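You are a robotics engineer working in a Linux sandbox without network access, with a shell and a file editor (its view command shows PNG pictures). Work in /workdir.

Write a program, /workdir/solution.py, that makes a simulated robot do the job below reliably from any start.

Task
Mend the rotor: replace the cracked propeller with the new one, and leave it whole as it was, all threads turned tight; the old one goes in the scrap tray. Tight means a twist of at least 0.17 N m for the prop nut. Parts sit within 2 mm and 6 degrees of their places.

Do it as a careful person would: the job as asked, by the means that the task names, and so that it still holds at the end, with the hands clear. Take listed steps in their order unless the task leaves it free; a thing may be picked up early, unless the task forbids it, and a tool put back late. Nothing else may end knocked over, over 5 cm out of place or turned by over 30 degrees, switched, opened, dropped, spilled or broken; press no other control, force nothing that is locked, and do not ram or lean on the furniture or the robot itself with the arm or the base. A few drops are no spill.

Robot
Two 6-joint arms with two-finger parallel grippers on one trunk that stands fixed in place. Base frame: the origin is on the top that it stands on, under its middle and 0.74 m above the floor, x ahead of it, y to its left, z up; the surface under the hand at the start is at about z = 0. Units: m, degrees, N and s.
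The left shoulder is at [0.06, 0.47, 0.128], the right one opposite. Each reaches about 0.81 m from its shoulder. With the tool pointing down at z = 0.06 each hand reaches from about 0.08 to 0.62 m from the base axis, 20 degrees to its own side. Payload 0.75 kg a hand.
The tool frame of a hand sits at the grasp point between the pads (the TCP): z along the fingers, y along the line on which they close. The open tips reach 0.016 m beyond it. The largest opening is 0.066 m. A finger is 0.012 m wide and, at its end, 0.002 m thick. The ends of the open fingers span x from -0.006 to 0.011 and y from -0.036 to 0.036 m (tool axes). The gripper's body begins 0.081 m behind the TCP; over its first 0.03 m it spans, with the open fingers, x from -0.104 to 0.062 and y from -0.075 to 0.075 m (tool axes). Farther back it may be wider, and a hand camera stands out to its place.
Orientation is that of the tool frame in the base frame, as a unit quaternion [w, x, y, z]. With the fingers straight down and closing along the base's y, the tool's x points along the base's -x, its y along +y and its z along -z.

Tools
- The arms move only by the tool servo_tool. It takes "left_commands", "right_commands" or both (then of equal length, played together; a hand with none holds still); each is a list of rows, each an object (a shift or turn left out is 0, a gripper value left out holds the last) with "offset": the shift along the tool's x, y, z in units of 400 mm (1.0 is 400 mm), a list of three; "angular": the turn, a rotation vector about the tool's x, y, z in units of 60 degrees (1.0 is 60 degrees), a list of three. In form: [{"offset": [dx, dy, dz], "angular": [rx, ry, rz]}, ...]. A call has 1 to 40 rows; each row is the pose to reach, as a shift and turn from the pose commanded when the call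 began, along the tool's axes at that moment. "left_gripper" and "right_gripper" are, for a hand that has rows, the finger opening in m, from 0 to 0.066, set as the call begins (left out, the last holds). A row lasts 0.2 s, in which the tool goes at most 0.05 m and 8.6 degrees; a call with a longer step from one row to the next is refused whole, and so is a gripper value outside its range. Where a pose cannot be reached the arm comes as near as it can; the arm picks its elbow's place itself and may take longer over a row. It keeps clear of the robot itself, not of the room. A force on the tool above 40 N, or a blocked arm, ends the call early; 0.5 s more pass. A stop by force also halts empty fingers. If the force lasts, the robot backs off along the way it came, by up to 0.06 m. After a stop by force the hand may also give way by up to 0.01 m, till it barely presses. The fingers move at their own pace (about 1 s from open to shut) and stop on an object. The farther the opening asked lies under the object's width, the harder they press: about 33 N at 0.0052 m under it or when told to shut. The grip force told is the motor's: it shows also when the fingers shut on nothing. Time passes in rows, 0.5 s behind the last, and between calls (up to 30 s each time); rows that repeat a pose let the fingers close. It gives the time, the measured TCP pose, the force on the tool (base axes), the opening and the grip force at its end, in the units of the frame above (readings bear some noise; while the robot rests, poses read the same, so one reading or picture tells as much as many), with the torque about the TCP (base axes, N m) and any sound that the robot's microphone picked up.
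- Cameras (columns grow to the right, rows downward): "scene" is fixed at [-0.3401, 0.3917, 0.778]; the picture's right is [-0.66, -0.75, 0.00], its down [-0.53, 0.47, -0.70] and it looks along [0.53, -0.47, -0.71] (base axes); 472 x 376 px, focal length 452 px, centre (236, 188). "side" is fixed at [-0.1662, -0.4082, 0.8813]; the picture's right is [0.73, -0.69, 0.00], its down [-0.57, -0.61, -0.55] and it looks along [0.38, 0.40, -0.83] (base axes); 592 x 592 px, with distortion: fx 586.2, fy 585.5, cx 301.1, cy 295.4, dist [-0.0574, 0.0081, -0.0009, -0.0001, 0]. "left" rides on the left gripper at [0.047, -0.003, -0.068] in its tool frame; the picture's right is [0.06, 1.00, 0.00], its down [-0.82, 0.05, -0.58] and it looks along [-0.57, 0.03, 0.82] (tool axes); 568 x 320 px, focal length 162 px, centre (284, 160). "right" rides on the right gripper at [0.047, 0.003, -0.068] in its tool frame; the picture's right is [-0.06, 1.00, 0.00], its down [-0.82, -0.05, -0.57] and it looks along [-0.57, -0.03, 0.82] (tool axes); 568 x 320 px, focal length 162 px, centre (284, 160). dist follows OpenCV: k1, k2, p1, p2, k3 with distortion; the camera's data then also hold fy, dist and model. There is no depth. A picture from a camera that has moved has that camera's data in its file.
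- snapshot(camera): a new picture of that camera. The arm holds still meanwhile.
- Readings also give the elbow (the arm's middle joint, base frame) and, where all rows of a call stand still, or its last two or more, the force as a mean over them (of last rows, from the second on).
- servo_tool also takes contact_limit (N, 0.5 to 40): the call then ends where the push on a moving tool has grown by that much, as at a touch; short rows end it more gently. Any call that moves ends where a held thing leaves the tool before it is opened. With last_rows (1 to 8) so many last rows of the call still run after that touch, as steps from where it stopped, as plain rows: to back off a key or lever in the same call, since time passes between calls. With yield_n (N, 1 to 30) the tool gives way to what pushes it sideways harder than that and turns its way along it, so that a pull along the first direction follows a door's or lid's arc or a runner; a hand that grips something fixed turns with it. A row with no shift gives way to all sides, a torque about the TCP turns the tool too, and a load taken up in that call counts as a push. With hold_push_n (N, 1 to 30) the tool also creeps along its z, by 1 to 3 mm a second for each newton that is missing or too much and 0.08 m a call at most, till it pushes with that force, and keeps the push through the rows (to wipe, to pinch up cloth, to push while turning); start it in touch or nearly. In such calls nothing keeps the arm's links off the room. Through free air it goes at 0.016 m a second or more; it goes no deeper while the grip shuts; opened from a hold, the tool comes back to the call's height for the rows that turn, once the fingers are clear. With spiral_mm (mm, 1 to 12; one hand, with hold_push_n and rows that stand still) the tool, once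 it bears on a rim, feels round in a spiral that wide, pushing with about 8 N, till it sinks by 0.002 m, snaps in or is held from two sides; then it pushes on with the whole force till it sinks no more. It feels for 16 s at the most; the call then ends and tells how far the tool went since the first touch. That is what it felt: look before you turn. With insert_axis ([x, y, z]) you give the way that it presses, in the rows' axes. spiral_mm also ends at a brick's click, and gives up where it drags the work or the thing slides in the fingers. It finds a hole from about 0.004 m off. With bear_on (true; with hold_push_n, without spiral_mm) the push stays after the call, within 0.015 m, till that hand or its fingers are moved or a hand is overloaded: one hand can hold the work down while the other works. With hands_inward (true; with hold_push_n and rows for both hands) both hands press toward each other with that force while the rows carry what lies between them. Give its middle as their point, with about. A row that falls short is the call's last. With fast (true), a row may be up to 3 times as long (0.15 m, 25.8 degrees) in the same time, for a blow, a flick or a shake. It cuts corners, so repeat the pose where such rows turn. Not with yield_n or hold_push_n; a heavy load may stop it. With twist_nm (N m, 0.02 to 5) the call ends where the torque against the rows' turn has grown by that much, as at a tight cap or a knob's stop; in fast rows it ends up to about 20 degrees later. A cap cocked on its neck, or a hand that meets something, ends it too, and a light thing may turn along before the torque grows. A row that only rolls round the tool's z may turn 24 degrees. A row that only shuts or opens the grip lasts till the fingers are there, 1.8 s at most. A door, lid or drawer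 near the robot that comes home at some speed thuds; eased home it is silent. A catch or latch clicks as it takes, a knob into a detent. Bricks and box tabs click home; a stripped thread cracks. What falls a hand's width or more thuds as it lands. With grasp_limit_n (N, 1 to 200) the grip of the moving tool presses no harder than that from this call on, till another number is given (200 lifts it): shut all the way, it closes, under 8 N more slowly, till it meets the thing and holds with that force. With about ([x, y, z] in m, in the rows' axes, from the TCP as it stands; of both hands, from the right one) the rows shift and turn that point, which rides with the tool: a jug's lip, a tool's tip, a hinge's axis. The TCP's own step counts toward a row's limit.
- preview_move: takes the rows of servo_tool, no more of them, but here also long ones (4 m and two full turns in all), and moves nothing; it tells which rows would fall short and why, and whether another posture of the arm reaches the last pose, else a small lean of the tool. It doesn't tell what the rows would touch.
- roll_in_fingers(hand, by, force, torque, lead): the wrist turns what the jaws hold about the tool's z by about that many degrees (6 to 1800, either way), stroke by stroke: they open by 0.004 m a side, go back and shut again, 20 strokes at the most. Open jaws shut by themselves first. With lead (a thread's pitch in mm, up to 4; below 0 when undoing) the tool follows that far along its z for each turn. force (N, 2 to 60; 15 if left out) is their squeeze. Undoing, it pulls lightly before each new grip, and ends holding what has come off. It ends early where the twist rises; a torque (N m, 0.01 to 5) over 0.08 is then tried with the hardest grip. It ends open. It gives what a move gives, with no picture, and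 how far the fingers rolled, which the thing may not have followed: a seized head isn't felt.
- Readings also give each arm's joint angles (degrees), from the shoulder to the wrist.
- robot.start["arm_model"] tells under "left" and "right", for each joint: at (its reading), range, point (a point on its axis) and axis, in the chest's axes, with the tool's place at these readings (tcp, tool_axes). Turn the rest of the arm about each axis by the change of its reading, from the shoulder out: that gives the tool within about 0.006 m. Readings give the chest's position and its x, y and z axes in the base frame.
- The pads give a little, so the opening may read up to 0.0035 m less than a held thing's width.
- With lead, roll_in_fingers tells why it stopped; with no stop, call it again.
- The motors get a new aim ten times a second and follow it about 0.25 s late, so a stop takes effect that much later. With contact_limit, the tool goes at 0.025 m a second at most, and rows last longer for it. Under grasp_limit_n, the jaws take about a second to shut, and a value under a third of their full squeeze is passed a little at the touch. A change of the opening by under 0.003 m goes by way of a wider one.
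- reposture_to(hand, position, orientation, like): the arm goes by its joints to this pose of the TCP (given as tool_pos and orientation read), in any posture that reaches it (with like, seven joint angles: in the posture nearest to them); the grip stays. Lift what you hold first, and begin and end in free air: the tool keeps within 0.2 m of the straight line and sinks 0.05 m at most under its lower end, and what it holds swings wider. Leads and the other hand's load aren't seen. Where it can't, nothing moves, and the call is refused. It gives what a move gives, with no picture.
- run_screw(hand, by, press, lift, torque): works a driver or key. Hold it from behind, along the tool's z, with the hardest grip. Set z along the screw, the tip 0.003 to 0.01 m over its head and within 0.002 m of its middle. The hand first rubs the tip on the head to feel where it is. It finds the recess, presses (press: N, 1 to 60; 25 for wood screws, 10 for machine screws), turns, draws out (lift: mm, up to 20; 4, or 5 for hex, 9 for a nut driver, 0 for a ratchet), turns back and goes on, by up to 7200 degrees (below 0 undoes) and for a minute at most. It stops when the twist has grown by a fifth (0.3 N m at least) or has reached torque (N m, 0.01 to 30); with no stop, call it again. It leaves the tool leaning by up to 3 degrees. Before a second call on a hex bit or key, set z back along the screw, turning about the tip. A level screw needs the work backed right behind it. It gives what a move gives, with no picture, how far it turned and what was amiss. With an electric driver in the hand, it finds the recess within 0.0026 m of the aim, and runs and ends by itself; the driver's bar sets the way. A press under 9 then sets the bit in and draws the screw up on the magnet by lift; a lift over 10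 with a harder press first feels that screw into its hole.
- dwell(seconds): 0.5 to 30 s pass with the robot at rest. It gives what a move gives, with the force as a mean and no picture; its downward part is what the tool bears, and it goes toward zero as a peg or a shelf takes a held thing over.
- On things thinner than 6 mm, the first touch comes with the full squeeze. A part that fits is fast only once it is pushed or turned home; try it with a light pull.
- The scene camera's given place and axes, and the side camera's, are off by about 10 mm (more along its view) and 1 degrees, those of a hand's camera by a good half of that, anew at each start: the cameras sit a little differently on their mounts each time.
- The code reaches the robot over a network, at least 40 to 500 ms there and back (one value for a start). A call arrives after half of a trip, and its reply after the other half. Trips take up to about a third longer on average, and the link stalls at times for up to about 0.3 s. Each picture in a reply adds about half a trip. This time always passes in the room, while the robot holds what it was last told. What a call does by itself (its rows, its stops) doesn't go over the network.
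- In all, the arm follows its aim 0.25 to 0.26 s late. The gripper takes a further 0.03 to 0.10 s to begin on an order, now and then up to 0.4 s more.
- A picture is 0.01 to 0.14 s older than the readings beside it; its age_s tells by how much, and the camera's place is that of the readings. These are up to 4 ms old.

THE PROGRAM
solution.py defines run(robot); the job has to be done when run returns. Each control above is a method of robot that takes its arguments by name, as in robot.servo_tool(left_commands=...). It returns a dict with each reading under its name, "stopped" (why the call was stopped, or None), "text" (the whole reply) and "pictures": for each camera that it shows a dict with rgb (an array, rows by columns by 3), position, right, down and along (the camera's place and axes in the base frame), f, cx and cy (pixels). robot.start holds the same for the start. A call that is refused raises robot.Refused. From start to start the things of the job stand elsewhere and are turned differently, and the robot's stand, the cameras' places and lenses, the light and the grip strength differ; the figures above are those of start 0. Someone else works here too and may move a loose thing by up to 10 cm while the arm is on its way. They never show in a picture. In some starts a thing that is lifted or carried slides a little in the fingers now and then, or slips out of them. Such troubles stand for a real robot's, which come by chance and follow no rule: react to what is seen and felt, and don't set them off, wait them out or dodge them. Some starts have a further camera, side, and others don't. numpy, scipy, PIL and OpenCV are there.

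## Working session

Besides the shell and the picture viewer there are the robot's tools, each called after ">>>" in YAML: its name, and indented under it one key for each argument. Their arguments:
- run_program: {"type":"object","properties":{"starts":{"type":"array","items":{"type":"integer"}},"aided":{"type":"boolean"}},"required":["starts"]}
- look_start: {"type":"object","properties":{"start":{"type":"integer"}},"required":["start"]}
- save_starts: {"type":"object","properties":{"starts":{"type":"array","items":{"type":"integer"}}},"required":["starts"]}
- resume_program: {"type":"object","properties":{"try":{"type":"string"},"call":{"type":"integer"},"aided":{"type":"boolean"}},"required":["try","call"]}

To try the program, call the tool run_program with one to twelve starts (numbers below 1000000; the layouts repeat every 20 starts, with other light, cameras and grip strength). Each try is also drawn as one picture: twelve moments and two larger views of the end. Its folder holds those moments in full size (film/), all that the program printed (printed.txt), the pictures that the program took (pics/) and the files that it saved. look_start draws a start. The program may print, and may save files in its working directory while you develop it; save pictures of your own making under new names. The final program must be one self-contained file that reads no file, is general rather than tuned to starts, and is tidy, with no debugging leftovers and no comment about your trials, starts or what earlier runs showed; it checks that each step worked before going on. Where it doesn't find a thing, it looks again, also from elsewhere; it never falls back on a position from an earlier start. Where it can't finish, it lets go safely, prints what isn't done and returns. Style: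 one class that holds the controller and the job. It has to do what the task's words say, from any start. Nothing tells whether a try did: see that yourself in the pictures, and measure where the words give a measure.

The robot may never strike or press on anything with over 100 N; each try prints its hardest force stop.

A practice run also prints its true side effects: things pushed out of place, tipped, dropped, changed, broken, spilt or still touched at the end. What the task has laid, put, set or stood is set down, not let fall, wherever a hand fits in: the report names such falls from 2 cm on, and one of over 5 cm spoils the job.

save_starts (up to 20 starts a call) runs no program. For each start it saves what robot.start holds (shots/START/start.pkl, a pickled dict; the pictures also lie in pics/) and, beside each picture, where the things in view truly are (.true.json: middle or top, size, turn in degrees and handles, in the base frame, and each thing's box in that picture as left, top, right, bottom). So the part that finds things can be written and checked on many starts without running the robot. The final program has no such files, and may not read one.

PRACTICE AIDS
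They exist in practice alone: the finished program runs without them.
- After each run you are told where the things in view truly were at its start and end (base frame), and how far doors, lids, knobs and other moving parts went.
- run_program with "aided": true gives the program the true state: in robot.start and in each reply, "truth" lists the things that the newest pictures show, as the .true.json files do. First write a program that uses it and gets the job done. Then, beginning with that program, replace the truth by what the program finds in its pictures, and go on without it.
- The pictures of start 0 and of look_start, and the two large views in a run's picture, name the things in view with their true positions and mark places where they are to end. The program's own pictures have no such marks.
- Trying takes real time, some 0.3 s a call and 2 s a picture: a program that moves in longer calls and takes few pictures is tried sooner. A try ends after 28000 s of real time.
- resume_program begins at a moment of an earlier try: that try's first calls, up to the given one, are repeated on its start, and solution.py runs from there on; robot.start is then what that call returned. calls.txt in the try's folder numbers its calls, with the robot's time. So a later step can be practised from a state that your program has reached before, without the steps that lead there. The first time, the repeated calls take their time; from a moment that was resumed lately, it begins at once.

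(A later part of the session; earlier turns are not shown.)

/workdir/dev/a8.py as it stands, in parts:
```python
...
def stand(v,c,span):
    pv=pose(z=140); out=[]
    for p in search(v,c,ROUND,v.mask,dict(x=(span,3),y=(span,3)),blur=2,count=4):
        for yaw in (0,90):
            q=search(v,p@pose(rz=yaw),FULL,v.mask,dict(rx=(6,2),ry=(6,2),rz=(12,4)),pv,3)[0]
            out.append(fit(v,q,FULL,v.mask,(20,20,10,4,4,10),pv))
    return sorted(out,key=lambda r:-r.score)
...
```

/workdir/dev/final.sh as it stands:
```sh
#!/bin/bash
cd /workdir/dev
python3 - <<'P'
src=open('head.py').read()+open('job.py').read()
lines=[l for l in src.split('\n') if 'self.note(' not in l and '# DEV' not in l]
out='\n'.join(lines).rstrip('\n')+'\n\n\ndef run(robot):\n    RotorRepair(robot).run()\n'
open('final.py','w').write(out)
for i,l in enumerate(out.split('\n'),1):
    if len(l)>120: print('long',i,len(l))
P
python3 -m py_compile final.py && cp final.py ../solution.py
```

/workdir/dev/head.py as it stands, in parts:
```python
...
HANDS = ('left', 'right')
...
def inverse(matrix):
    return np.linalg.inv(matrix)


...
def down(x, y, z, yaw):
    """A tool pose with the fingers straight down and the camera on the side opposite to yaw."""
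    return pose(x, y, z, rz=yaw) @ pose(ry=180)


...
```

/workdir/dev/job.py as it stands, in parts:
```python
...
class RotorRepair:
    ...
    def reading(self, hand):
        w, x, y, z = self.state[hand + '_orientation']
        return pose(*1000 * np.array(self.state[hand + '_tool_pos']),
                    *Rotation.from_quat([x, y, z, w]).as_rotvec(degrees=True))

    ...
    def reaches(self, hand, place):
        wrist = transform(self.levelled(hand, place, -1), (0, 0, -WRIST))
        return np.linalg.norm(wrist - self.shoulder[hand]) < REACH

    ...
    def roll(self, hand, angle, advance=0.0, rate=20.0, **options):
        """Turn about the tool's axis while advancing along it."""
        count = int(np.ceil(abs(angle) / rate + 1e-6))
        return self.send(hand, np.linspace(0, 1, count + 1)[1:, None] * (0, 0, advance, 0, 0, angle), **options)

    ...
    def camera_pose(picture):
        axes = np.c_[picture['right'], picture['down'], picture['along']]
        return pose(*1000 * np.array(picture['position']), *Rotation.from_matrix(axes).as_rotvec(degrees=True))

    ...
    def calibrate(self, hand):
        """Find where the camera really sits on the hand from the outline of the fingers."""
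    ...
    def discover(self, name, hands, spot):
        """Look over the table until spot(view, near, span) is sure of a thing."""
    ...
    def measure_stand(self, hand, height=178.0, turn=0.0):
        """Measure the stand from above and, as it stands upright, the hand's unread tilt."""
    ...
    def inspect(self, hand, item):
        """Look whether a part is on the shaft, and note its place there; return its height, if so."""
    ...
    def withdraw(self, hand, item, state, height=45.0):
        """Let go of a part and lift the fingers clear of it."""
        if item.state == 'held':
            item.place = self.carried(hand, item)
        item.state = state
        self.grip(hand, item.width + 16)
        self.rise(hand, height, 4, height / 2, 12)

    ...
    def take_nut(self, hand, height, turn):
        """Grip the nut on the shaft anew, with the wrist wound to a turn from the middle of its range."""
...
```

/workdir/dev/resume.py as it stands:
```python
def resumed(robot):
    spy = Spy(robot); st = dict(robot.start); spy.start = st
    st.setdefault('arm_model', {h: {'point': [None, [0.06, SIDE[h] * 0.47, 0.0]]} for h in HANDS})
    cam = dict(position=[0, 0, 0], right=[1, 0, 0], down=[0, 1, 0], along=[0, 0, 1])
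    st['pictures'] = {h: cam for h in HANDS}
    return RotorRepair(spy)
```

```bash
cd /workdir; sed -n 701,1100p solution.py
```

```text
    def best_grip(self, hand, item):
        """The pose of a part in the fingers, which lean as far as it takes to bring it over the shaft."""
        over = self.facing(hand, item, self.stand[hand] @ pose(z=HOVER))
        for lean in range(0, 22 if item.bladed else 1, 3):
            hold = pose(z=item.height / 2, rz=90) @ pose(ry=180 - lean) @ pose(-item.offset, 0, item.height / 2 - TIP)
            if self.reaches(hand, over @ hold):
                break
        return inverse(hold)

    def approach(self, hand, item, place):
        """The clear tool pose in reach that comes nearest to holding a part at a place, and that place spun to suit."""
        middle, options = pose(z=item.height / 2), []
        pitches = {pitch: middle @ pose(rx=pitch) @ inverse(item.grip @ middle) for pitch in range(-150, 151, 5)}
        for spin in range(0, 360, 180 if item.bladed else 15):
            spun = place @ pose(rz=spin)
            for pitch, hold in pitches.items():
                tool = spun @ hold
                wrist = abs(wrap(heading(-tool[:3, 0]) - self.azimuth(hand, tool)))
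                if tool[2, 2] < -0.75 and wrist < 160:
                    options.append((abs(pitch) + 0.03 * wrist + 30 * abs(tool[2, 1]), tool, spun))
        for margin, (_, tool, spun) in product((8, 1, -6), sorted(options, key=lambda o: o[0])):
            way = [tool @ pose(z=-back) for back in (0, 40, 80)]
            if all(self.reaches(hand, p) and self.clear(hand, p, margin) for p in way + [pose(z=60) @ way[-1]]):
                return tool, spun
        raise RuntimeError(f'the {hand} hand has no room for the {item.name}')

    def holds(self, hand, item):
        return -3.2 < self.opening(hand) - item.width < 0.0

    @staticmethod
    def depth(item):
        """How far the fingertips reach down the side of a held part."""
        return item.height - transform(inverse(item.grip), (4, 0, TIP))[2]

    def over_shaft(self, hand, item):
        """The foot of the stand, spun so that the hand can bring a part over it in its present grip; or None."""
        options = []
        for spin in range(0, 360, 180 if item.bladed else 15):
            place = self.stand[hand] @ pose(rz=spin)
            tool = place @ pose(z=HOVER) @ inverse(item.grip)
            wrist = abs(self.split(hand, tool)[6] - self.azimuth(hand, tool))
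            if tool[2, 2] < -0.87 and wrist < 165 and self.reaches(hand, pose(z=-10) @ tool):
                options.append((wrist, place))
        return min(options, key=lambda o: o[0])[1] if options else None

    def carried(self, hand, item):
        return self.tool(hand) @ item.grip

    def on_stand(self, hand, item):
        """The shift and rotation vector of a held part from the foot of the stand."""
        return vector(inverse(self.stand[hand]) @ self.carried(hand, item))

    def on_shaft(self, hand, item):
        x, y, z = self.on_stand(hand, item)[:3]
        return np.hypot(x, y) < 5 and z < SHAFT_TOP - 4

    def feel_down(self, hand, item, target):
        """Slide the lightly closed fingers down a part on the shaft until they rest on the wider one under it."""
        for above in (5.0, 8.0):
            self.settle(hand, pose(z=above) @ target, 0.9, 1.8)
            self.grip(hand, 0, grasp_limit_n=3)
            if self.opening(hand) < item.width + 0.3:
                self.press(hand, 8, 2)
                return
            self.grip(hand, item.width + 13, grasp_limit_n=200)

    def seize(self, hand, item, place):
        """Close the fingers, which are open over a part, on it, as deep as what lies under it allows."""
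        target = place @ inverse(item.grip)
        if item.state == 'on' and item is not self.nut:
            self.feel_down(hand, item, target)
        else:
            flat = abs(place[2, 2]) > 0.8
            self.settle(hand, pose(z=4.5 * flat) @ target, 0.9, 2.2)
            if item.state == 'loose' and flat:
                self.press(hand, 2, 2)
        if not self.grip(hand, 0, grasp_limit_n=200):
            self.grip(hand, 0)
        if not self.holds(hand, item):
            self.withdraw(hand, item, item.state, 25)
            raise RuntimeError(f'the fingers do not close on the {item.name}')
        item.grip, item.state = inverse(self.tool(hand)) @ place, 'held'
        item.grip[1, 3] -= transform(item.grip, (0, 0, item.height / 2))[1]

    def withdraw(self, hand, item, state, height=45.0):
        """Let go of a part and lift the fingers clear of it."""
        if item.state == 'held':
            item.place = self.carried(hand, item)
        item.state = state
        self.grip(hand, item.width + 16)
        self.rise(hand, height, 4, height / 2, 12)

    def lift_off(self, hand, item):
        """Draw a held part up off the shaft; tell whether it came."""
        self.rise(hand, HOVER - self.on_stand(hand, item)[2], 3, 9, 7)
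        return self.on_stand(hand, item)[2] > SHAFT_TOP + 6

    def take_off(self, hand, item):
        """Take a part off the shaft, if it is there."""
        if self.inspect(hand, item) is None:
            return
        item.grip, place = self.best_grip(hand, item), self.facing(hand, item, item.place)
        self.move(hand, pose(z=SHAFT_TOP + 5 - place[2, 3]) @ place @ inverse(item.grip), item.width + 13)
        self.seize(hand, item, place)
        if not self.lift_off(hand, item):
            raise RuntimeError(f'the {item.name} does not come off')
        self.measure_grip(hand, item)

    def carry(self, hand, item, target):
        """Bring a held part over the stand's height to a tool pose; a propeller turns where its blades have room."""
        def aloft(tool):
            return pose(z=max(0.0, (self.stand[hand] @ pose(z=HOVER))[2, 3] - (tool @ item.grip)[2, 3])) @ tool

        way = [aloft(self.aim(hand))]
        if item.bladed:
            room = self.tray[:2, 3] if item is self.old else (200, -240)
            if way[0][0, 3] < 175 and abs(way[0][1, 3]) < 150:
                way.append(pose(175 - way[0][0, 3], SIDE[hand] * 60) @ way[0])
            way += [pose(*room - p[:2, 3], 15) @ p for p in (way[0], aloft(target))]
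        for place in way + [aloft(target), target]:
            if np.abs(vector(inverse(self.aim(hand)) @ place)).max() > 3:
                self.move(hand, place, step=16)
                self.measure_grip(hand, item)

    def set_down(self, hand, item):
        """Set a held part down on its spot."""
        place = self.stand[hand] @ item.spot
        tool = self.approach(hand, item, place)[0]
        if np.abs(vector(inverse(self.tool(hand)) @ tool)).max() > 35:
            self.carry(hand, item, pose(z=45) @ tool)
            tool = self.approach(hand, item, place)[0]
        self.settle(hand, pose(z=24) @ tool, 2.5, 7)
        self.press(hand, 3, 4)
        self.withdraw(hand, item, 'loose')

    def pick_up(self, hand, item):
        """Take a loose part that the hand has just found, and lift it a little."""
        for back, span in ((80, 14), (38, 8)):
            item.grip = self.best_grip(hand, item)
            tool, item.place = self.approach(hand, item, item.place)
            item.grip = inverse(tool) @ item.place
            self.travel(hand, tool @ pose(z=-back))
            self.measure_part(hand, item, span)
        if item.spot is None:
            item.spot = inverse(self.stand[hand]) @ pose(*item.place[:2, 3], 4, rz=heading(item.place[:3, 0]))
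        self.grip(hand, item.width + 13)
        self.seize(hand, item, item.place)
        self.rise(hand, 20, 4, 5)
        if item.bladed:
            tips = transform(self.carried(hand, item), BLADE_TIPS)[:, :2] - self.shoulder[hand][:2]
            tip = min(tips, key=np.linalg.norm)
            self.move(hand, pose(*tip * max(0.0, 135 / np.linalg.norm(tip) - 1)) @ self.aim(hand), step=10)
        if self.tool(hand)[2, 2] > -0.96:
            self.move(hand, self.aim(hand) @ pose(z=-60), step=16)
        self.measure_grip(hand, item)

    def fetch(self, hand, item):
        """Get a loose part into the fingers, straight and deep enough for the shaft."""
        for share in (0.55, 0.4, 0.3, 0.3):
            finder = self.find(hand, item)
            self.pick_up(finder, item)
            if finder == hand and self.depth(item) > share * item.height and self.over_shaft(hand, item) is not None:
                return
            self.set_down(finder, item)
        raise RuntimeError(f'the {item.name} cannot be gripped well')

    def bring_over(self, hand, item):
        """Line a held part up just over the shaft, making up for the arm's sag before the last stretch."""
        def above(height):
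            foot = self.over_shaft(hand, item)
            if foot is None:
                raise RuntimeError(f'the {item.name} has turned in the fingers')
            return foot @ pose(z=height) @ inverse(item.grip)

        side = (self.carried(hand, item) - self.stand[hand])[:2, 3]
        self.carry(hand, item, pose(*side * 45 / max(np.linalg.norm(side), 45)) @ above(HOVER + 10))
        sag = -self.miss(hand, self.aim(hand))[2]
        self.move(hand, above(HOVER + max(0, sag - 6)), step=16)
        self.measure_grip(hand, item)
        self.settle(hand, above(SHAFT_TOP + 6), 0.6, 3.5)
        if np.hypot(*self.on_stand(hand, item)[:2]) > 2:
            raise RuntimeError(f'the {item.name} does not come over the shaft')

    def put_on(self, hand, item, height):
        """Thread a held part on to the shaft until its underside is at a height."""
        self.bring_over(hand, item)
        self.press(hand, 4, 4)
        if self.on_stand(hand, item)[2] > SHAFT_TOP - 4:
            self.press(hand, 8, 2, spiral_mm=3)
        for _ in range(2):
            if height + 2 + max(0, self.depth(item) - item.height) < self.on_stand(hand, item)[2] < SHAFT_TOP - 4:
                self.press(hand, 6, 5, (0, 6, -6, 6, -6, 0))
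        if not self.on_shaft(hand, item):
            raise RuntimeError(f'the {item.name} does not go on to the shaft')

    def take_nut(self, hand, height, turn):
        """Grip the nut on the shaft anew, with the wrist wound to a turn from the middle of its range."""
        nut = self.nut
        nut.grip, nut.state = self.best_grip(hand, nut), 'on'
        self.grip(hand, nut.width + 15)
        place = self.facing(hand, nut, self.stand[hand] @ pose(z=np.clip(height, nut.seat, THREAD_TOP)), turn)
        self.roll(hand, self.split(hand, self.aim(hand))[6] - self.split(hand, place @ inverse(nut.grip))[6])
        self.seize(hand, nut, place)

    def tighten(self, hand):
        """Turn the nut by small steps until it resists with a twist well over the one asked for."""
        twists = [0.0, 0.0]
        for _ in range(45):
            self.roll(hand, 2.5)
            twists.append(self.state[hand + '_torque'][2])
            if min(twists[-3:]) > 0.3:
                break
        return np.convolve(twists, np.ones(3) / 3).max() > 0.25

    # ------------------------------------------------------------------ the job

    def survey(self):
        for hand in HANDS:
            self.calibrate(hand)
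        self.new.place = self.discover(self.new.name, HANDS[::-1], partial(self.spot_part, self.new))
        self.tray = self.discover('scrap tray', HANDS, self.spot_tray)
        self.stand = dict.fromkeys(HANDS, self.discover('stand', HANDS, self.spot_stand))
        self.fitter = 'left' if self.reaches('left', self.stand['left'] @ down(0, 0, 175, 0)) else 'right'
        views = []
        for hand in sorted(HANDS, key=lambda h: h == self.fitter):
            views += [self.measure_stand(hand, height) for height in (270, 205)]
        views.append(self.measure_stand(self.fitter, 270, 70 * SIDE[self.fitter]))
        self.map_table(views)
        self.old.spot = inverse(self.stand['left']) @ self.tray @ pose(z=4, rz=90)

    def remove_nut(self, hand, nut):
        """Unscrew the nut and set it down; one that only rests on the end of the thread is lifted without turning."""
        height = self.inspect(hand, nut) if nut.state == 'on' else None
        if height is None:
            return
        resting = height > THREAD_TOP - 2
        for _ in range(11):
            self.take_nut(hand, height, 0 if resting else -STROKE / 2)
            if not resting:
                self.roll(hand, -STROKE, -THREAD_PITCH * STROKE / 360)
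                height += THREAD_PITCH * STROKE / 360
            if resting or height > THREAD_TOP:
                aim = self.aim(hand)
                if self.lift_off(hand, nut):
                    self.set_down(hand, nut)
                    return
                self.move(hand, aim)
            resting = False
        raise RuntimeError('the prop nut does not come off')

    def remove_washer(self, hand, washer):
        if washer.state == 'on':
            self.take_off(hand, washer)
        if washer.state == 'held':
            self.set_down(hand, washer)

    def scrap_propeller(self, hand, old):
        if old.state == 'on':
            self.take_off(hand, old)
        old.bodies = propeller(ANY)
        if old.state == 'loose':
            if self.in_tray(hand):
                return
            hand = self.find(hand, old)
            self.pick_up(hand, old)
        across = self.facing(hand, old, pose(*self.tray[:2, 3], HOVER + 15, rz=heading(self.tray[:3, 0])))
        self.carry(hand, old, across @ inverse(old.grip))
        self.measure_tray(self.look(hand, old))
        self.set_down(hand, old)
        if not self.in_tray(hand):
            raise RuntimeError('the cracked propeller does not lie in the scrap tray')

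    def fit_part(self, hand, item):
        if item.state == 'on':
            self.take_off(hand, item)
        if item.state == 'loose':
            self.measure_stand(hand)
            self.fetch(hand, item)
        self.put_on(hand, item, item.seat)
        self.withdraw(hand, item, 'on')
        if not self.seated(hand, item):
            raise RuntimeError(f'the {item.name} does not sit on the stand')

    def fit_nut(self, hand, nut):
        if nut.state == 'loose':
            self.measure_stand(hand)
            self.fetch(hand, nut)
            self.put_on(hand, nut, THREAD_TOP)
            height = THREAD_TOP
        else:
            height = self.inspect(hand, nut)
        if height is None:
            raise RuntimeError('the prop nut is not on the shaft')
        for _ in range(9):
            self.take_nut(hand, height, STROKE / 2)
            push = dict(hold_push_n=3) if height > THREAD_TOP - 2 else {}
            free = self.roll(hand, STROKE, THREAD_PITCH * STROKE / 360, 10, twist_nm=0.1, **push)
            height -= THREAD_PITCH * STROKE / 360
            if not free:
                break
        self.withdraw(hand, nut, 'on')
        if not self.seated(hand, nut):
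            if not free:
                self.remove_nut(hand, nut)
            raise RuntimeError('the prop nut does not run down to the washer')
        self.take_nut(hand, nut.seat, 60)
        tight = self.tighten(hand)
        self.withdraw(hand, nut, 'on')
        if not (tight and self.seated(hand, nut)):
            raise RuntimeError('the prop nut does not get tight')

    def recover(self, item):
        """After a mishap, free the hand and find out whether its part is on the shaft."""
        hand = self.busy
        if item.state != 'held':
            self.rise(hand, 30, 8, 15)
        elif self.holds(hand, item) and not self.on_shaft(hand, item):
            self.rise(hand, 20, 8, 10)
            self.set_down(hand, item)
        else:
            near = np.hypot(*self.on_stand(hand, item)[:2]) < 150
            self.withdraw(hand, item, 'loose', 30)
            if near:
                self.inspect(hand, item)

    def persist(self, step, hand, item):
        """Do a step of the job, starting it anew after a mishap."""
        for attempt in range(ATTEMPTS):
            try:
                if attempt:
                    self.recover(item)
                return step(hand, item)
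            except RuntimeError as error:
                if attempt == ATTEMPTS - 1:
                    raise

    def let_go(self):
        """Set down whatever is still in the fingers: on its spot, or else on what lies under it."""
        for item in self.parts:
            with suppress(RuntimeError, self.robot.Refused):
                if item.state == 'held':
                    self.recover(item)
            with suppress(RuntimeError, self.robot.Refused):
                if item.state == 'held':
                    for _ in range(4):
                        self.press(self.busy, 3, 6)
                    self.withdraw(self.busy, item, 'loose')

    def run(self):
        steps = [('take off the prop nut', self.remove_nut, None, self.nut),
                 ('take off the prop washer', self.remove_washer, None, self.washer),
                 ('put the cracked propeller in the scrap tray', self.scrap_propeller, 'left', self.old),
                 ('fit the new propeller', self.fit_part, 'right', self.new),
                 ('fit the prop washer', self.fit_part, None, self.washer),
                 ('fit and tighten the prop nut', self.fit_nut, None, self.nut)]
        try:
            self.survey()
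            while steps:
                _, step, hand, item = steps[0]
                self.persist(step, hand or self.fitter, item)
                steps.pop(0)
        except (RuntimeError, self.robot.Refused) as error:
            print(f'Stopped, as {error}. Not done: {"; ".join(step[0] for step in steps)}.')
            self.let_go()
        with suppress(RuntimeError, self.robot.Refused):
            self.use(None)


def run(robot):
    RotorRepair(robot).run()
```

```bash
cd /workdir/dev; python3 - <<'P'
s=open('final.sh').read()
s=s.replace("open('final.py','w')","out=out.replace('except RuntimeError as error:\\n                if attempt ==','except RuntimeError:\\n                if attempt ==')\nopen('final.py','w')")
open('final.sh','w').write(s)
P
./final.sh; cd ..; grep -n "as error" solution.py; grep -n "note\|DEV\|truth\|open(\|INJECT\|print(" solution.py; wc -l solution.py; md5sum solution.py
```

```text
1062:        except (RuntimeError, self.robot.Refused) as error:
571:        """Look whether a part is on the shaft, and note its place there; return its height, if so."""
1063:            print(f'Stopped, as {error}. Not done: {"; ".join(step[0] for step in steps)}.')
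1070 solution.py
159c403f62266c31dbc956fd7aa96381  solution.py
```

>>> run_program:
  starts: [700,701,702,703,704,705,706,707,708,709,710,711]

```text
start 700: the program ran to its end; ended at 553 s after 371 calls; force stops 0; side effects: none; picture: runs/032_start700/film.png
truly, at the start (base frame, m): new propeller middle [0.142, -0.246, 0.007], turned -161.0 degrees; prop washer middle [0.2, 0.01, 0.13], turned -90.0 degrees; prop nut middle [0.2, 0.01, 0.144], turned -90.0 degrees; cracked propeller middle [0.2, 0.01, 0.119], turned -90.0 degrees; scrap tray top [0.255, 0.26, 0.004], turned -90.0 degrees; leaflet middle [0.494, -0.093, 0.133], turned -84.0 degrees; scrap tray middle [0.255, 0.26, 0.014], turned -90.0 degrees; peg board middle [0.23, -0.23, 0.008], turned -90.0 degrees
truly, at the end (base frame, m): new propeller middle [0.2, 0.01, 0.119], turned -90.0 degrees; prop washer middle [0.2, 0.009, 0.13], turned -106.0 degrees; prop nut middle [0.2, 0.01, 0.144], turned 125.0 degrees; cracked propeller middle [0.255, 0.266, 0.011], turned -1.0 degrees; scrap tray top [0.255, 0.267, 0.004], turned -90.0 degrees; scrap tray middle [0.255, 0.267, 0.014], turned -90.0 degrees; peg board middle [0.23, -0.23, 0.008], turned -90.0 degrees; leaflet middle [0.494, -0.093, 0.133], turned -84.0 degrees

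start 701: the program ran to its end; ended at 712 s after 396 calls; force stops 2, the hardest at 51 N; side effects: none; picture: runs/032_start701/film.png
truly, at the start (base frame, m): new propeller middle [0.215, -0.311, 0.012], turned -57.0 degrees; prop washer middle [0.25, 0.01, 0.13], turned -90.0 degrees; prop nut middle [0.25, 0.01, 0.144], turned -90.0 degrees; cracked propeller middle [0.25, 0.01, 0.119], turned -90.0 degrees; scrap tray top [0.305, 0.26, 0.004], turned -90.0 degrees; leaflet middle [0.516, -0.077, 0.133], turned -93.0 degrees; peg board middle [0.254, -0.269, 0.008], turned -65.0 degrees; scrap tray middle [0.305, 0.26, 0.014], turned -90.0 degrees
truly, at the end (base frame, m): new propeller middle [0.25, 0.01, 0.119], turned -90.0 degrees; prop washer middle [0.25, 0.01, 0.13], turned -106.0 degrees; prop nut middle [0.25, 0.01, 0.144], turned 137.0 degrees; cracked propeller middle [0.302, 0.254, 0.011], turned 0.0 degrees; scrap tray top [0.305, 0.26, 0.004], turned -90.0 degrees; peg board middle [0.254, -0.27, 0.008], turned -65.0 degrees; scrap tray middle [0.305, 0.26, 0.014], turned -90.0 degrees

start 702: the program ran to its end; ended at 546 s after 372 calls; force stops 0; side effects: none; picture: runs/032_start702/film.png
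truly, at the start (base frame, m): new propeller middle [0.12, -0.27, 0.007], turned 61.0 degrees; prop washer middle [0.3, -0.04, 0.13], turned -90.0 degrees; prop nut middle [0.3, -0.04, 0.144], turned -90.0 degrees; cracked propeller middle [0.3, -0.04, 0.119], turned -90.0 degrees; scrap tray top [0.355, 0.21, 0.004], turned -90.0 degrees; peg board middle [0.192, -0.231, 0.008], turned -66.0 degrees; scrap tray middle [0.355, 0.21, 0.014], turned -90.0 degrees; leaflet middle [0.567, -0.2, 0.133], turned -77.0 degrees
truly, at the end (base frame, m): new propeller middle [0.3, -0.04, 0.119], turned 90.0 degrees; prop washer middle [0.3, -0.04, 0.13], turned -86.0 degrees; prop nut middle [0.3, -0.04, 0.144], turned -166.0 degrees; cracked propeller middle [0.356, 0.213, 0.011], turned -2.0 degrees; scrap tray top [0.355, 0.217, 0.004], turned -90.0 degrees; peg board middle [0.192, -0.231, 0.008], turned -66.0 degrees; scrap tray middle [0.355, 0.217, 0.014], turned -90.0 degrees; leaflet middle [0.567, -0.2, 0.133], turned -77.0 degrees

start 703: the program ran to its end; ended at 561 s after 360 calls; force stops 0; side effects: none; picture: runs/032_start703/film.png
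truly, at the start (base frame, m): new propeller middle [0.229, -0.357, 0.013], turned 68.0 degrees; prop washer middle [0.2, 0.01, 0.13], turned -90.0 degrees; prop nut middle [0.2, 0.01, 0.144], turned -90.0 degrees; cracked propeller middle [0.2, 0.01, 0.119], turned -90.0 degrees; scrap tray top [0.255, 0.26, 0.004], turned -90.0 degrees; leaflet middle [0.534, -0.101, 0.133], turned -90.0 degrees; peg board middle [0.173, -0.288, 0.008], turned -82.0 degrees; scrap tray middle [0.255, 0.26, 0.014], turned -90.0 degrees
truly, at the end (base frame, m): new propeller middle [0.2, 0.01, 0.119], turned 90.0 degrees; prop washer middle [0.2, 0.01, 0.13], turned -97.0 degrees; prop nut middle [0.2, 0.01, 0.144], turned 139.0 degrees; cracked propeller middle [0.252, 0.257, 0.011], turned -2.0 degrees; scrap tray top [0.255, 0.262, 0.004], turned -90.0 degrees; scrap tray middle [0.255, 0.262, 0.014], turned -90.0 degrees; peg board middle [0.173, -0.288, 0.008], turned -82.0 degrees

start 704: the program ran to its end; ended at 617 s after 377 calls; force stops 0; side effects: none; picture: runs/032_start704/film.png
truly, at the start (base frame, m): new propeller middle [0.253, -0.274, 0.012], turned -136.0 degrees; prop washer middle [0.3, 0.06, 0.13], turned -90.0 degrees; prop nut middle [0.3, 0.06, 0.144], turned -90.0 degrees; cracked propeller middle [0.3, 0.06, 0.119], turned -90.0 degrees; scrap tray top [0.355, 0.31, 0.004], turned -90.0 degrees; peg board middle [0.311, -0.202, 0.008], turned -107.0 degrees; scrap tray middle [0.355, 0.31, 0.014], turned -90.0 degrees; leaflet middle [0.661, 0.139, 0.133], turned -91.0 degrees
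truly, at the end (base frame, m): new propeller middle [0.3, 0.06, 0.119], turned -90.0 degrees; prop washer middle [0.3, 0.06, 0.13], turned -90.0 degrees; prop nut middle [0.3, 0.06, 0.144], turned 150.0 degrees; cracked propeller middle [0.356, 0.31, 0.011], turned 0.0 degrees; scrap tray top [0.355, 0.31, 0.004], turned -90.0 degrees; scrap tray middle [0.355, 0.31, 0.014], turned -90.0 degrees; peg board middle [0.314, -0.204, 0.008], turned -105.0 degrees

start 705: the program ran to its end; ended at 558 s after 357 calls; force stops 0; side effects: none; picture: runs/032_start705/film.png
truly, at the start (base frame, m): new propeller middle [0.312, -0.189, 0.007], turned -53.0 degrees; prop washer middle [0.2, -0.04, 0.13], turned -90.0 degrees; prop nut middle [0.2, -0.04, 0.144], turned -90.0 degrees; cracked propeller middle [0.2, -0.04, 0.119], turned -90.0 degrees; scrap tray top [0.255, 0.21, 0.004], turned -90.0 degrees; scrap tray middle [0.255, 0.21, 0.014], turned -90.0 degrees; peg board middle [0.23, -0.28, 0.008], turned -90.0 degrees; leaflet middle [0.523, -0.225, 0.133], turned -90.0 degrees
truly, at the end (base frame, m): new propeller middle [0.2, -0.04, 0.119], turned -90.0 degrees; prop washer middle [0.2, -0.04, 0.13], turned -103.0 degrees; prop nut middle [0.2, -0.04, 0.144], turned 143.0 degrees; cracked propeller middle [0.253, 0.208, 0.011], turned 0.0 degrees; scrap tray top [0.255, 0.21, 0.004], turned -90.0 degrees; peg board middle [0.23, -0.28, 0.008], turned -90.0 degrees; scrap tray middle [0.255, 0.21, 0.014], turned -90.0 degrees; leaflet middle [0.523, -0.225, 0.133], turned -90.0 degrees

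start 706: the program ran to its end; ended at 593 s after 355 calls; force stops 0; side effects: none; picture: runs/032_start706/film.png
truly, at the start (base frame, m): new propeller middle [0.228, -0.335, 0.013], turned 33.0 degrees; prop washer middle [0.25, 0.01, 0.13], turned -90.0 degrees; prop nut middle [0.25, 0.01, 0.144], turned -90.0 degrees; cracked propeller middle [0.25, 0.01, 0.119], turned -90.0 degrees; scrap tray top [0.305, 0.26, 0.004], turned -90.0 degrees; scrap tray middle [0.305, 0.26, 0.014], turned -90.0 degrees; peg board middle [0.169, -0.296, 0.008], turned -66.0 degrees; leaflet middle [0.586, -0.087, 0.133], turned -91.0 degrees
truly, at the end (base frame, m): new propeller middle [0.25, 0.01, 0.119], turned 89.0 degrees; prop washer middle [0.25, 0.01, 0.13], turned -108.0 degrees; prop nut middle [0.25, 0.01, 0.144], turned 142.0 degrees; cracked propeller middle [0.306, 0.263, 0.011], turned 0.0 degrees; scrap tray top [0.306, 0.266, 0.004], turned -90.0 degrees; peg board middle [0.173, -0.302, 0.008], turned -67.0 degrees; scrap tray middle [0.306, 0.266, 0.014], turned -90.0 degrees

start 707: the program ran to its end; ended at 528 s after 374 calls; force stops 0; side effects: none; picture: runs/032_start707/film.png
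truly, at the start (base frame, m): new propeller middle [0.158, -0.248, 0.013], turned -65.0 degrees; prop washer middle [0.2, -0.04, 0.13], turned -90.0 degrees; prop nut middle [0.2, -0.04, 0.144], turned -90.0 degrees; cracked propeller middle [0.2, -0.04, 0.119], turned -90.0 degrees; scrap tray top [0.255, 0.21, 0.004], turned -90.0 degrees; leaflet middle [0.467, -0.16, 0.133], turned -95.0 degrees; scrap tray middle [0.255, 0.21, 0.014], turned -90.0 degrees; peg board middle [0.148, -0.302, 0.008], turned -106.0 degrees
truly, at the end (base frame, m): new propeller middle [0.2, -0.04, 0.119], turned -90.0 degrees; prop washer middle [0.2, -0.04, 0.13], turned -48.0 degrees; prop nut middle [0.2, -0.04, 0.144], turned 132.0 degrees; cracked propeller middle [0.259, 0.215, 0.011], turned 2.0 degrees; scrap tray top [0.255, 0.213, 0.004], turned -90.0 degrees; peg board middle [0.152, -0.3, 0.008], turned -106.0 degrees; scrap tray middle [0.255, 0.213, 0.014], turned -90.0 degrees; leaflet middle [0.467, -0.16, 0.133], turned -95.0 degrees

start 708: the program ran to its end; ended at 507 s after 358 calls; force stops 0; side effects: none; picture: runs/032_start708/film.png
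truly, at the start (base frame, m): new propeller middle [0.228, -0.301, 0.012], turned 91.0 degrees; prop washer middle [0.25, 0.01, 0.13], turned -90.0 degrees; prop nut middle [0.25, 0.01, 0.144], turned -90.0 degrees; cracked propeller middle [0.25, 0.01, 0.119], turned -90.0 degrees; scrap tray top [0.305, 0.26, 0.004], turned -90.0 degrees; leaflet middle [0.511, -0.127, 0.133], turned -101.0 degrees; peg board middle [0.231, -0.214, 0.008], turned -84.0 degrees; scrap tray middle [0.305, 0.26, 0.014], turned -90.0 degrees
truly, at the end (base frame, m): new propeller middle [0.25, 0.01, 0.119], turned 90.0 degrees; prop washer middle [0.25, 0.01, 0.13], turned -88.0 degrees; prop nut middle [0.25, 0.01, 0.144], turned 147.0 degrees; cracked propeller middle [0.304, 0.261, 0.011], turned 2.0 degrees; scrap tray top [0.305, 0.261, 0.004], turned -90.0 degrees; scrap tray middle [0.305, 0.261, 0.014], turned -90.0 degrees; peg board middle [0.232, -0.213, 0.008], turned -84.0 degrees; leaflet middle [0.511, -0.127, 0.133], turned -101.0 degrees

start 709: the program ran to its end; ended at 675 s after 393 calls; force stops 0; side effects: none; picture: runs/032_start709/film.png
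truly, at the start (base frame, m): new propeller middle [0.177, -0.235, 0.013], turned 177.0 degrees; prop washer middle [0.2, 0.01, 0.13], turned -90.0 degrees; prop nut middle [0.2, 0.01, 0.144], turned -90.0 degrees; cracked propeller middle [0.2, 0.01, 0.119], turned -90.0 degrees; scrap tray top [0.255, 0.26, 0.004], turned -90.0 degrees; leaflet middle [0.487, -0.137, 0.133], turned -89.0 degrees; peg board middle [0.154, -0.162, 0.008], turned -72.0 degrees; scrap tray middle [0.255, 0.26, 0.014], turned -90.0 degrees
truly, at the end (base frame, m): new propeller middle [0.2, 0.01, 0.119], turned -90.0 degrees; prop washer middle [0.2, 0.01, 0.13], turned -90.0 degrees; prop nut middle [0.2, 0.01, 0.144], turned 90.0 degrees; cracked propeller middle [0.253, 0.259, 0.011], turned -2.0 degrees; scrap tray top [0.255, 0.26, 0.004], turned -90.0 degrees; scrap tray middle [0.255, 0.26, 0.014], turned -90.0 degrees; peg board middle [0.154, -0.167, 0.008], turned -72.0 degrees; leaflet middle [0.487, -0.137, 0.133], turned -89.0 degrees

start 710: the program ran to its end; ended at 542 s after 368 calls; force stops 0; side effects: none; picture: runs/032_start710/film.png
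truly, at the start (base frame, m): new propeller middle [0.233, -0.239, 0.013], turned -176.0 degrees; prop washer middle [0.3, -0.04, 0.13], turned -90.0 degrees; prop nut middle [0.3, -0.04, 0.144], turned -90.0 degrees; cracked propeller middle [0.3, -0.04, 0.119], turned -90.0 degrees; scrap tray top [0.355, 0.21, 0.004], turned -90.0 degrees; peg board middle [0.279, -0.205, 0.008], turned -95.0 degrees; scrap tray middle [0.355, 0.21, 0.014], turned -90.0 degrees; leaflet middle [0.586, -0.113, 0.133], turned -79.0 degrees
truly, at the end (base frame, m): new propeller middle [0.3, -0.04, 0.119], turned -90.0 degrees; prop washer middle [0.3, -0.04, 0.13], turned -89.0 degrees; prop nut middle [0.3, -0.04, 0.144], turned 134.0 degrees; cracked propeller middle [0.358, 0.224, 0.011], turned 1.0 degrees; scrap tray top [0.355, 0.217, 0.004], turned -90.0 degrees; scrap tray middle [0.355, 0.217, 0.014], turned -90.0 degrees; peg board middle [0.279, -0.199, 0.008], turned -95.0 degrees

start 711: the program ran to its end; ended at 666 s after 389 calls; force stops 0; side effects: none; picture: runs/032_start711/film.png
truly, at the start (base frame, m): new propeller middle [0.148, -0.304, 0.007], turned 148.0 degrees; prop washer middle [0.25, 0.01, 0.13], turned -90.0 degrees; prop nut middle [0.25, 0.01, 0.144], turned -90.0 degrees; cracked propeller middle [0.25, 0.01, 0.119], turned -90.0 degrees; scrap tray top [0.305, 0.26, 0.004], turned -90.0 degrees; peg board middle [0.28, -0.23, 0.008], turned -90.0 degrees; leaflet middle [0.514, -0.09, 0.133], turned -101.0 degrees; scrap tray middle [0.305, 0.26, 0.014], turned -90.0 degrees
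truly, at the end (base frame, m): new propeller middle [0.25, 0.01, 0.119], turned -91.0 degrees; prop washer middle [0.25, 0.01, 0.13], turned -94.0 degrees; prop nut middle [0.25, 0.01, 0.144], turned 138.0 degrees; cracked propeller middle [0.305, 0.262, 0.011], turned -1.0 degrees; scrap tray top [0.305, 0.26, 0.004], turned -90.0 degrees; scrap tray middle [0.305, 0.26, 0.014], turned -90.0 degrees; peg board middle [0.28, -0.23, 0.008], turned -90.0 degrees
```

```bash
cd /workdir; wc -c runs/032_start*/printed.txt; ls runs/032_start701; head -3 runs/032_start701/calls.txt | cut -c1-300; grep -n -i "stop\|force" runs/032_start701/calls.txt | cut -c1-260 | head -20
```

```text
0 runs/032_start700/printed.txt
0 runs/032_start701/printed.txt
0 runs/032_start702/printed.txt
0 runs/032_start703/printed.txt
0 runs/032_start704/printed.txt
0 runs/032_start705/printed.txt
0 runs/032_start706/printed.txt
0 runs/032_start707/printed.txt
0 runs/032_start708/printed.txt
0 runs/032_start709/printed.txt
0 runs/032_start710/printed.txt
0 runs/032_start711/printed.txt
0 total
calls.txt
film
film.png
pics
printed.txt
solution.py
1 3.3 s servo_tool
2 4.4 s servo_tool
3 4.8 s snapshot
```

View /workdir/runs/032_start701/film.png

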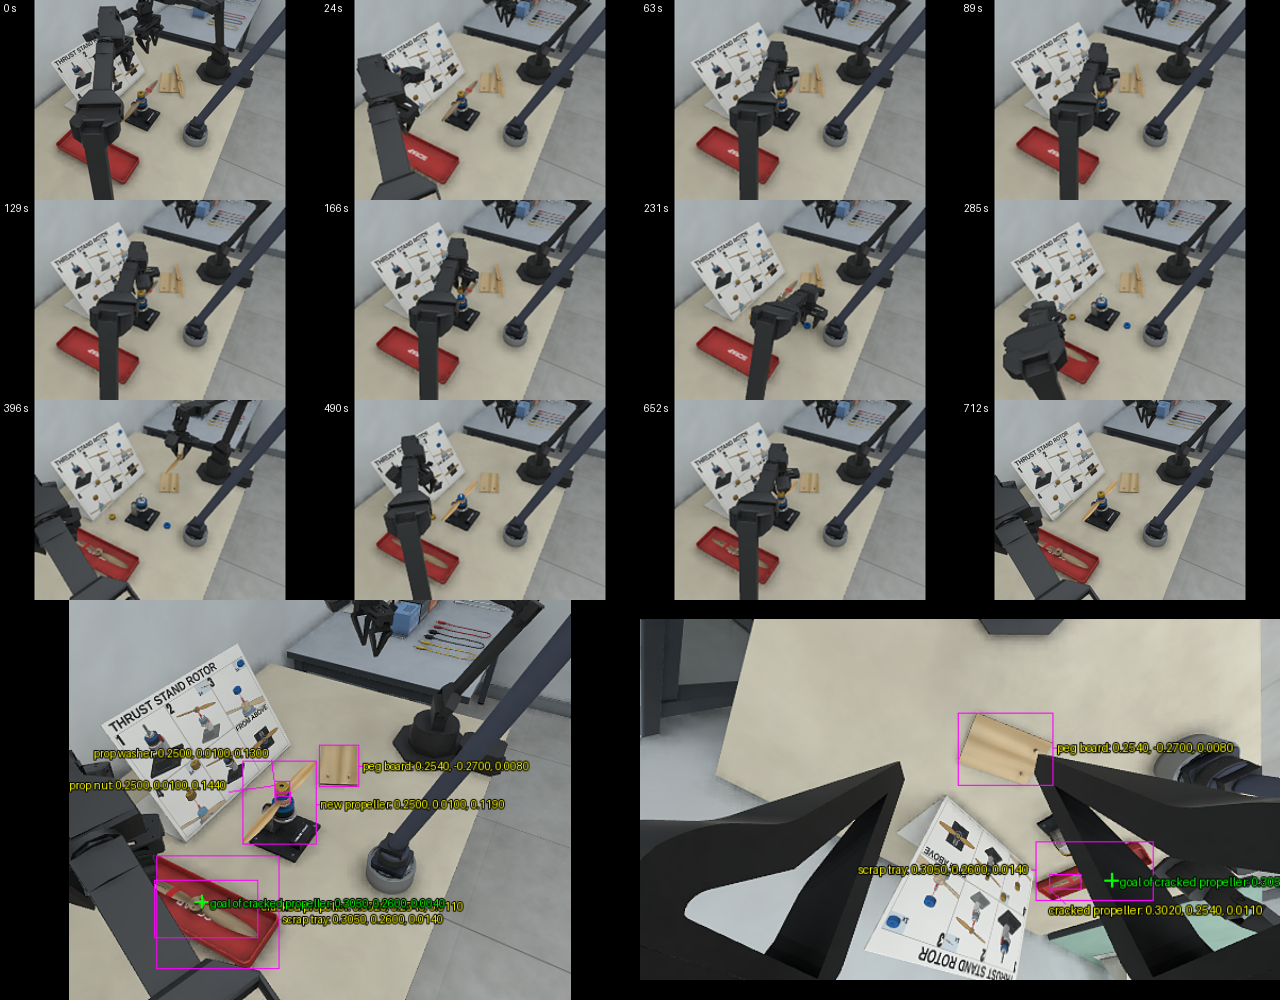

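```bash
cd /workdir; cp solution.py dev/final_v2.py; cat dev/brk.py; cat dev/mk.sh; cat dev/main.py; cat dev/dbg.py; tail -22 runs/032_start709/calls.txt
```

```text
def breakaway(job, tag):
    hand, nut = job.fitter, job.nut
    job.inspect(hand, nut)
    job.take_nut(hand, nut.seat, -60)
    out = []
    for _ in range(22):
        job.roll(hand, -2.0)
        out.append(job.state[hand + '_torque'][2])
    job.note('BREAKAWAY', tag, np.array(out), job.true(nut))
    job.withdraw(hand, nut, 'on')
_survey = RotorRepair.survey
def survey(self):
    _survey(self); breakaway(self, 'original')
RotorRepair.survey = survey
def run(robot):
    job = RotorRepair(Spy(robot))
    try:
        job.run(); breakaway(job, 'mine')
    except Exception:
        print(traceback.format_exc()[-200:]); print(traceback.format_exc(), file=LOG, flush=True)
#!/bin/bash
cd /workdir/dev; cat "$@" > ../solution.py; python3 -m py_compile ../solution.py


def run(robot):
    job = RotorRepair(Spy(robot))
    try:
        job.run()
    except Exception:
        print(traceback.format_exc()[-200:]); print(traceback.format_exc(), file=LOG, flush=True)


import pickle, traceback
from PIL import Image
np.set_printoptions(precision=2, suppress=True, linewidth=220)
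LOG = open('log.txt', 'w')
TEXT = open('text.txt', 'w')
class Spy:
    def __init__(s, robot):
        s.r = robot; s.start = robot.start; s.Refused = robot.Refused; s.truth = {}; s.n = 0; s.take(robot.start); s.calls = 0
    def take(s, o):
        for t in o.get('truth') or []:
            if 'centre' in t: s.truth[t['name']] = t
    def __getattr__(s, k):
        def call(**a):
            o = getattr(s.r, k)(**a); s.take(o); s.calls += 1
            h = next((x[:-9] for x in a if 'commands' in x), a.get('hand'))
            lines = [l for l in (o.get('text') or '').split('\n') if not l.startswith(('left_', 'right_', 'chest', 't:', 'left joints', 'right joints', 'stops so'))]
            print(s.calls, k, {x: y for x, y in a.items() if 'commands' not in x}, o.get('t'), *([np.array(o[h + '_tool_pos']) * 1000, 'F', np.round(o[h + '_wrist_force']), 'T', np.array(o[h + '_torque']), 'w', round(o[h + '_opening'] * 1000, 1)] if h else []), lines, file=TEXT, flush=True)
            if k != 'snapshot' and lines: print('   [%d] TEXT' % s.calls, ' | '.join(lines)[:330], file=LOG, flush=True)
            elif o.get('stopped'): print('   [%d] STOP' % s.calls, o['stopped'], file=LOG, flush=True)
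            return o
        return call
def note(self, *a):
    print('[%d %.0fs]' % (self.robot.calls, self.state['t']), *[('%.2f' % x if isinstance(x, float) else x) for x in a], file=LOG, flush=True)
RotorRepair.note = note
_look = RotorRepair.look
def look(self, hand, *a):
    v = _look(self, hand, *a); self.robot.n += 1; v.name = 'v%03d' % self.robot.n
    Image.fromarray(v.image.astype(np.uint8)).save(v.name + '.png')
    parts = {p.name: dict(state=p.state, place=p.place, grip=p.grip) for p in (self.nut, self.washer, self.old, self.new)}
    pickle.dump(dict(focal=v.focal, centre=v.centre, tool=v.tool, camera=v.camera, hand=hand, opening=self.opening(hand), truth=dict(self.robot.truth), stand=dict(self.stand), parts=parts, calls=self.robot.calls), open(v.name + '.pkl', 'wb'))
    return v
RotorRepair.look = look
def true(self, item):
    t = self.robot.truth.get(item.name)
    return 'true(%d,%d,%d y%d t%d)' % (*np.rint(1000 * np.array(t['centre'])), t['yaw'], t['tilt']) if t else ''
RotorRepair.true = true
def ft(self, h): return 'F', np.round(self.state[h + '_wrist_force']), 'Tz %.2f' % self.state[h + '_torque'][2], 'w %.1f' % self.opening(h), 'j6 %.1f' % self.state[h + '_joint angles'][6]
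RotorRepair.ft = ft
372 647.7 s servo_tool
373 648.8 s servo_tool
374 649.9 s servo_tool
375 651.0 s servo_tool
376 652.3 s servo_tool
377 653.5 s servo_tool
378 654.6 s servo_tool
379 655.7 s servo_tool
380 656.8 s servo_tool
381 657.9 s servo_tool
382 658.9 s servo_tool
383 660.1 s servo_tool
384 661.3 s servo_tool
385 662.4 s servo_tool
386 663.7 s servo_tool
387 664.9 s servo_tool
388 665.9 s servo_tool
389 667.0 s servo_tool
390 668.9 s servo_tool
391 669.4 s snapshot
392 670.8 s servo_tool
393 674.5 s servo_tool
```

```bash
cd /workdir; cat dev/resume.py; cat dev/summ.py | head -40
```

```text
def resumed(robot):
    spy = Spy(robot); st = dict(robot.start); spy.start = st
    st.setdefault('arm_model', {h: {'point': [None, [0.06, SIDE[h] * 0.47, 0.0]]} for h in HANDS})
    cam = dict(position=[0, 0, 0], right=[1, 0, 0], down=[0, 1, 0], along=[0, 0, 1])
    st['pictures'] = {h: cam for h in HANDS}
    return RotorRepair(spy)
import re,sys
for d in sys.argv[1:]:
    L=open(d+'/log.txt').read().split('\n'); out=[]
    for i,l in enumerate(L):
        if '  short ' in l: out.append('sag'+l.split('short')[1].split()[0][:4])
        if '  over ' in l:
            m=re.search(r'(settle|UNSETTLED) (\w+) ([\d.]+)/(-?[\d.]+)',L[i-1])
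            out.append('%s%s/%s'%(m.group(2)[0],m.group(3),m.group(4)))
        if 'twists' in l: out.append('tw'+l.split('twists')[1].split(']')[0].split()[-1])
    print(d[5:].replace('start',''),*out)
    for l in L:
        if re.search('MISHAP|GAVE|TEXT|UNSETTLED|SPIRAL|WIGGLED',l) and 'torque grew' not in l: print('      ',re.sub(r'(\S+/\S+/\S+ )+(?=\S+/\S+/\S+ )','.. ',l.strip())[:170])
```

```bash
cd /workdir/dev; cat > brk2.py <<'P'

def run(robot):
    job = resumed(robot)
    try:
        for h in HANDS:
            job.mount[h] = inverse(job.reading(h)) @ job.camera_pose(job.robot.snapshot(camera=h)['pictures'][h])
        job.old.state, job.new.state = 'loose', 'on'
        job.calibrate('left'); job.busy = 'left'
        job.stand = dict.fromkeys(HANDS, job.discover('stand', ('left',), job.spot_stand))
        hand, nut = 'left', job.nut
        job.measure_stand(hand, 270); job.measure_stand(hand, 205)
        job.inspect(hand, nut)
        job.take_nut(hand, nut.seat, -60)
        out = []
        for _ in range(22):
            job.roll(hand, -2.0)
            out.append(job.state[hand + '_torque'][2])
        print('BREAKAWAY', np.array(out))
        job.withdraw(hand, nut, 'on')
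    except Exception:
        print(traceback.format_exc()[-600:])
P
./mk.sh head.py job.py dbg.py resume.py brk2.py
```

```text
(no output)
```

>>> resume_program:
  try: "runs/032_start709"
  call: 393
  aided: true

```text
start 709: the program ran to its end; ended at 733 s after 48 calls; force stops 0; side effects: none; picture: runs/033_start709/film.png
truly, at the start (base frame, m): new propeller middle [0.177, -0.235, 0.013], turned 177.0 degrees; prop washer middle [0.2, 0.01, 0.13], turned -90.0 degrees; prop nut middle [0.2, 0.01, 0.144], turned -90.0 degrees; cracked propeller middle [0.2, 0.01, 0.119], turned -90.0 degrees; scrap tray top [0.255, 0.26, 0.004], turned -90.0 degrees; leaflet middle [0.487, -0.137, 0.133], turned -89.0 degrees; peg board middle [0.154, -0.162, 0.008], turned -72.0 degrees; scrap tray middle [0.255, 0.26, 0.014], turned -90.0 degrees
truly, at the end (base frame, m): new propeller middle [0.2, 0.01, 0.119], turned -90.0 degrees; prop washer middle [0.2, 0.01, 0.13], turned -90.0 degrees; prop nut middle [0.2, 0.01, 0.144], turned 133.0 degrees; cracked propeller middle [0.253, 0.259, 0.011], turned -2.0 degrees; scrap tray top [0.255, 0.26, 0.004], turned -90.0 degrees; peg board middle [0.154, -0.167, 0.008], turned -72.0 degrees; scrap tray middle [0.255, 0.26, 0.014], turned -90.0 degrees; leaflet middle [0.487, -0.137, 0.133], turned -89.0 degrees
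BREAKAWAY [-0.37 -0.39 -0.34 -0.35 -0.32 -0.34 -0.34 -0.25 -0.19 -0.15 -0.12 -0.18 -0.11 -0.08 -0.07 -0.07 -0.06 -0.04 -0.03 -0.08 -0.04 -0.05]
```

```bash
cd /workdir/dev; python3 - <<'P'
s=open('brk2.py').read()
s=s.replace("job.calibrate('left'); job.busy = 'left'","job.calibrate('left'); job.calibrate('right'); job.busy = 'right'")
s=s.replace("('left',)","HANDS")
s=s.replace("hand, nut = 'left', job.nut","hand, nut = 'left' if job.reaches('left', job.stand['left'] @ down(0, 0, 175, 0)) else 'right', job.nut")
open('brk2.py','w').write(s)
P
./mk.sh head.py job.py dbg.py resume.py brk2.py
```

```text
(no output)
```

>>> resume_program:
  try: "runs/032_start702"
  call: 372
  aided: true

```text
start 702: the program ran to its end; ended at 600 s after 54 calls; force stops 0; side effects: none; picture: runs/034_start702/film.png
truly, at the start (base frame, m): new propeller middle [0.12, -0.27, 0.007], turned 61.0 degrees; prop washer middle [0.3, -0.04, 0.13], turned -90.0 degrees; prop nut middle [0.3, -0.04, 0.144], turned -90.0 degrees; cracked propeller middle [0.3, -0.04, 0.119], turned -90.0 degrees; scrap tray top [0.355, 0.21, 0.004], turned -90.0 degrees; peg board middle [0.192, -0.231, 0.008], turned -66.0 degrees; scrap tray middle [0.355, 0.21, 0.014], turned -90.0 degrees; leaflet middle [0.567, -0.2, 0.133], turned -77.0 degrees
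truly, at the end (base frame, m): new propeller middle [0.3, -0.04, 0.119], turned 90.0 degrees; prop washer middle [0.3, -0.04, 0.13], turned -86.0 degrees; prop nut middle [0.3, -0.04, 0.144], turned -122.0 degrees; cracked propeller middle [0.356, 0.213, 0.011], turned -2.0 degrees; scrap tray top [0.355, 0.217, 0.004], turned -90.0 degrees; peg board middle [0.192, -0.231, 0.008], turned -66.0 degrees; scrap tray middle [0.355, 0.217, 0.014], turned -90.0 degrees; leaflet middle [0.567, -0.2, 0.133], turned -77.0 degrees
BREAKAWAY [-0.38 -0.35 -0.3  -0.29 -0.29 -0.28 -0.21 -0.22 -0.15 -0.13 -0.12 -0.09 -0.01 -0.03 -0.03 -0.07 -0.1  -0.04 -0.06 -0.05 -0.06 -0.04]
```

>>> resume_program:
  try: "runs/032_start704"
  call: 377
  aided: true

```text
start 704: the program ran to its end; ended at 677 s after 54 calls; force stops 0; side effects: none; picture: runs/035_start704/film.png
truly, at the start (base frame, m): new propeller middle [0.253, -0.274, 0.012], turned -136.0 degrees; prop washer middle [0.3, 0.06, 0.13], turned -90.0 degrees; prop nut middle [0.3, 0.06, 0.144], turned -90.0 degrees; cracked propeller middle [0.3, 0.06, 0.119], turned -90.0 degrees; scrap tray top [0.355, 0.31, 0.004], turned -90.0 degrees; peg board middle [0.311, -0.202, 0.008], turned -107.0 degrees; scrap tray middle [0.355, 0.31, 0.014], turned -90.0 degrees; leaflet middle [0.661, 0.139, 0.133], turned -91.0 degrees
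truly, at the end (base frame, m): new propeller middle [0.3, 0.06, 0.119], turned -90.0 degrees; prop washer middle [0.3, 0.06, 0.13], turned -90.0 degrees; prop nut middle [0.3, 0.06, 0.144], turned 178.0 degrees; cracked propeller middle [0.356, 0.31, 0.011], turned 0.0 degrees; scrap tray top [0.355, 0.31, 0.004], turned -90.0 degrees; scrap tray middle [0.355, 0.31, 0.014], turned -90.0 degrees; peg board middle [0.314, -0.204, 0.008], turned -105.0 degrees; leaflet middle [0.661, 0.139, 0.133], turned -91.0 degrees
BREAKAWAY [-0.4  -0.26 -0.27 -0.21 -0.14 -0.17 -0.27 -0.33 -0.36 -0.34 -0.34 -0.32 -0.29 -0.27 -0.25 -0.23 -0.18 -0.13 -0.09 -0.08 -0.07 -0.07]
```

```bash
cd /workdir/dev; ./mk.sh head.py job.py dbg.py main.py
```

```text
(no output)
```

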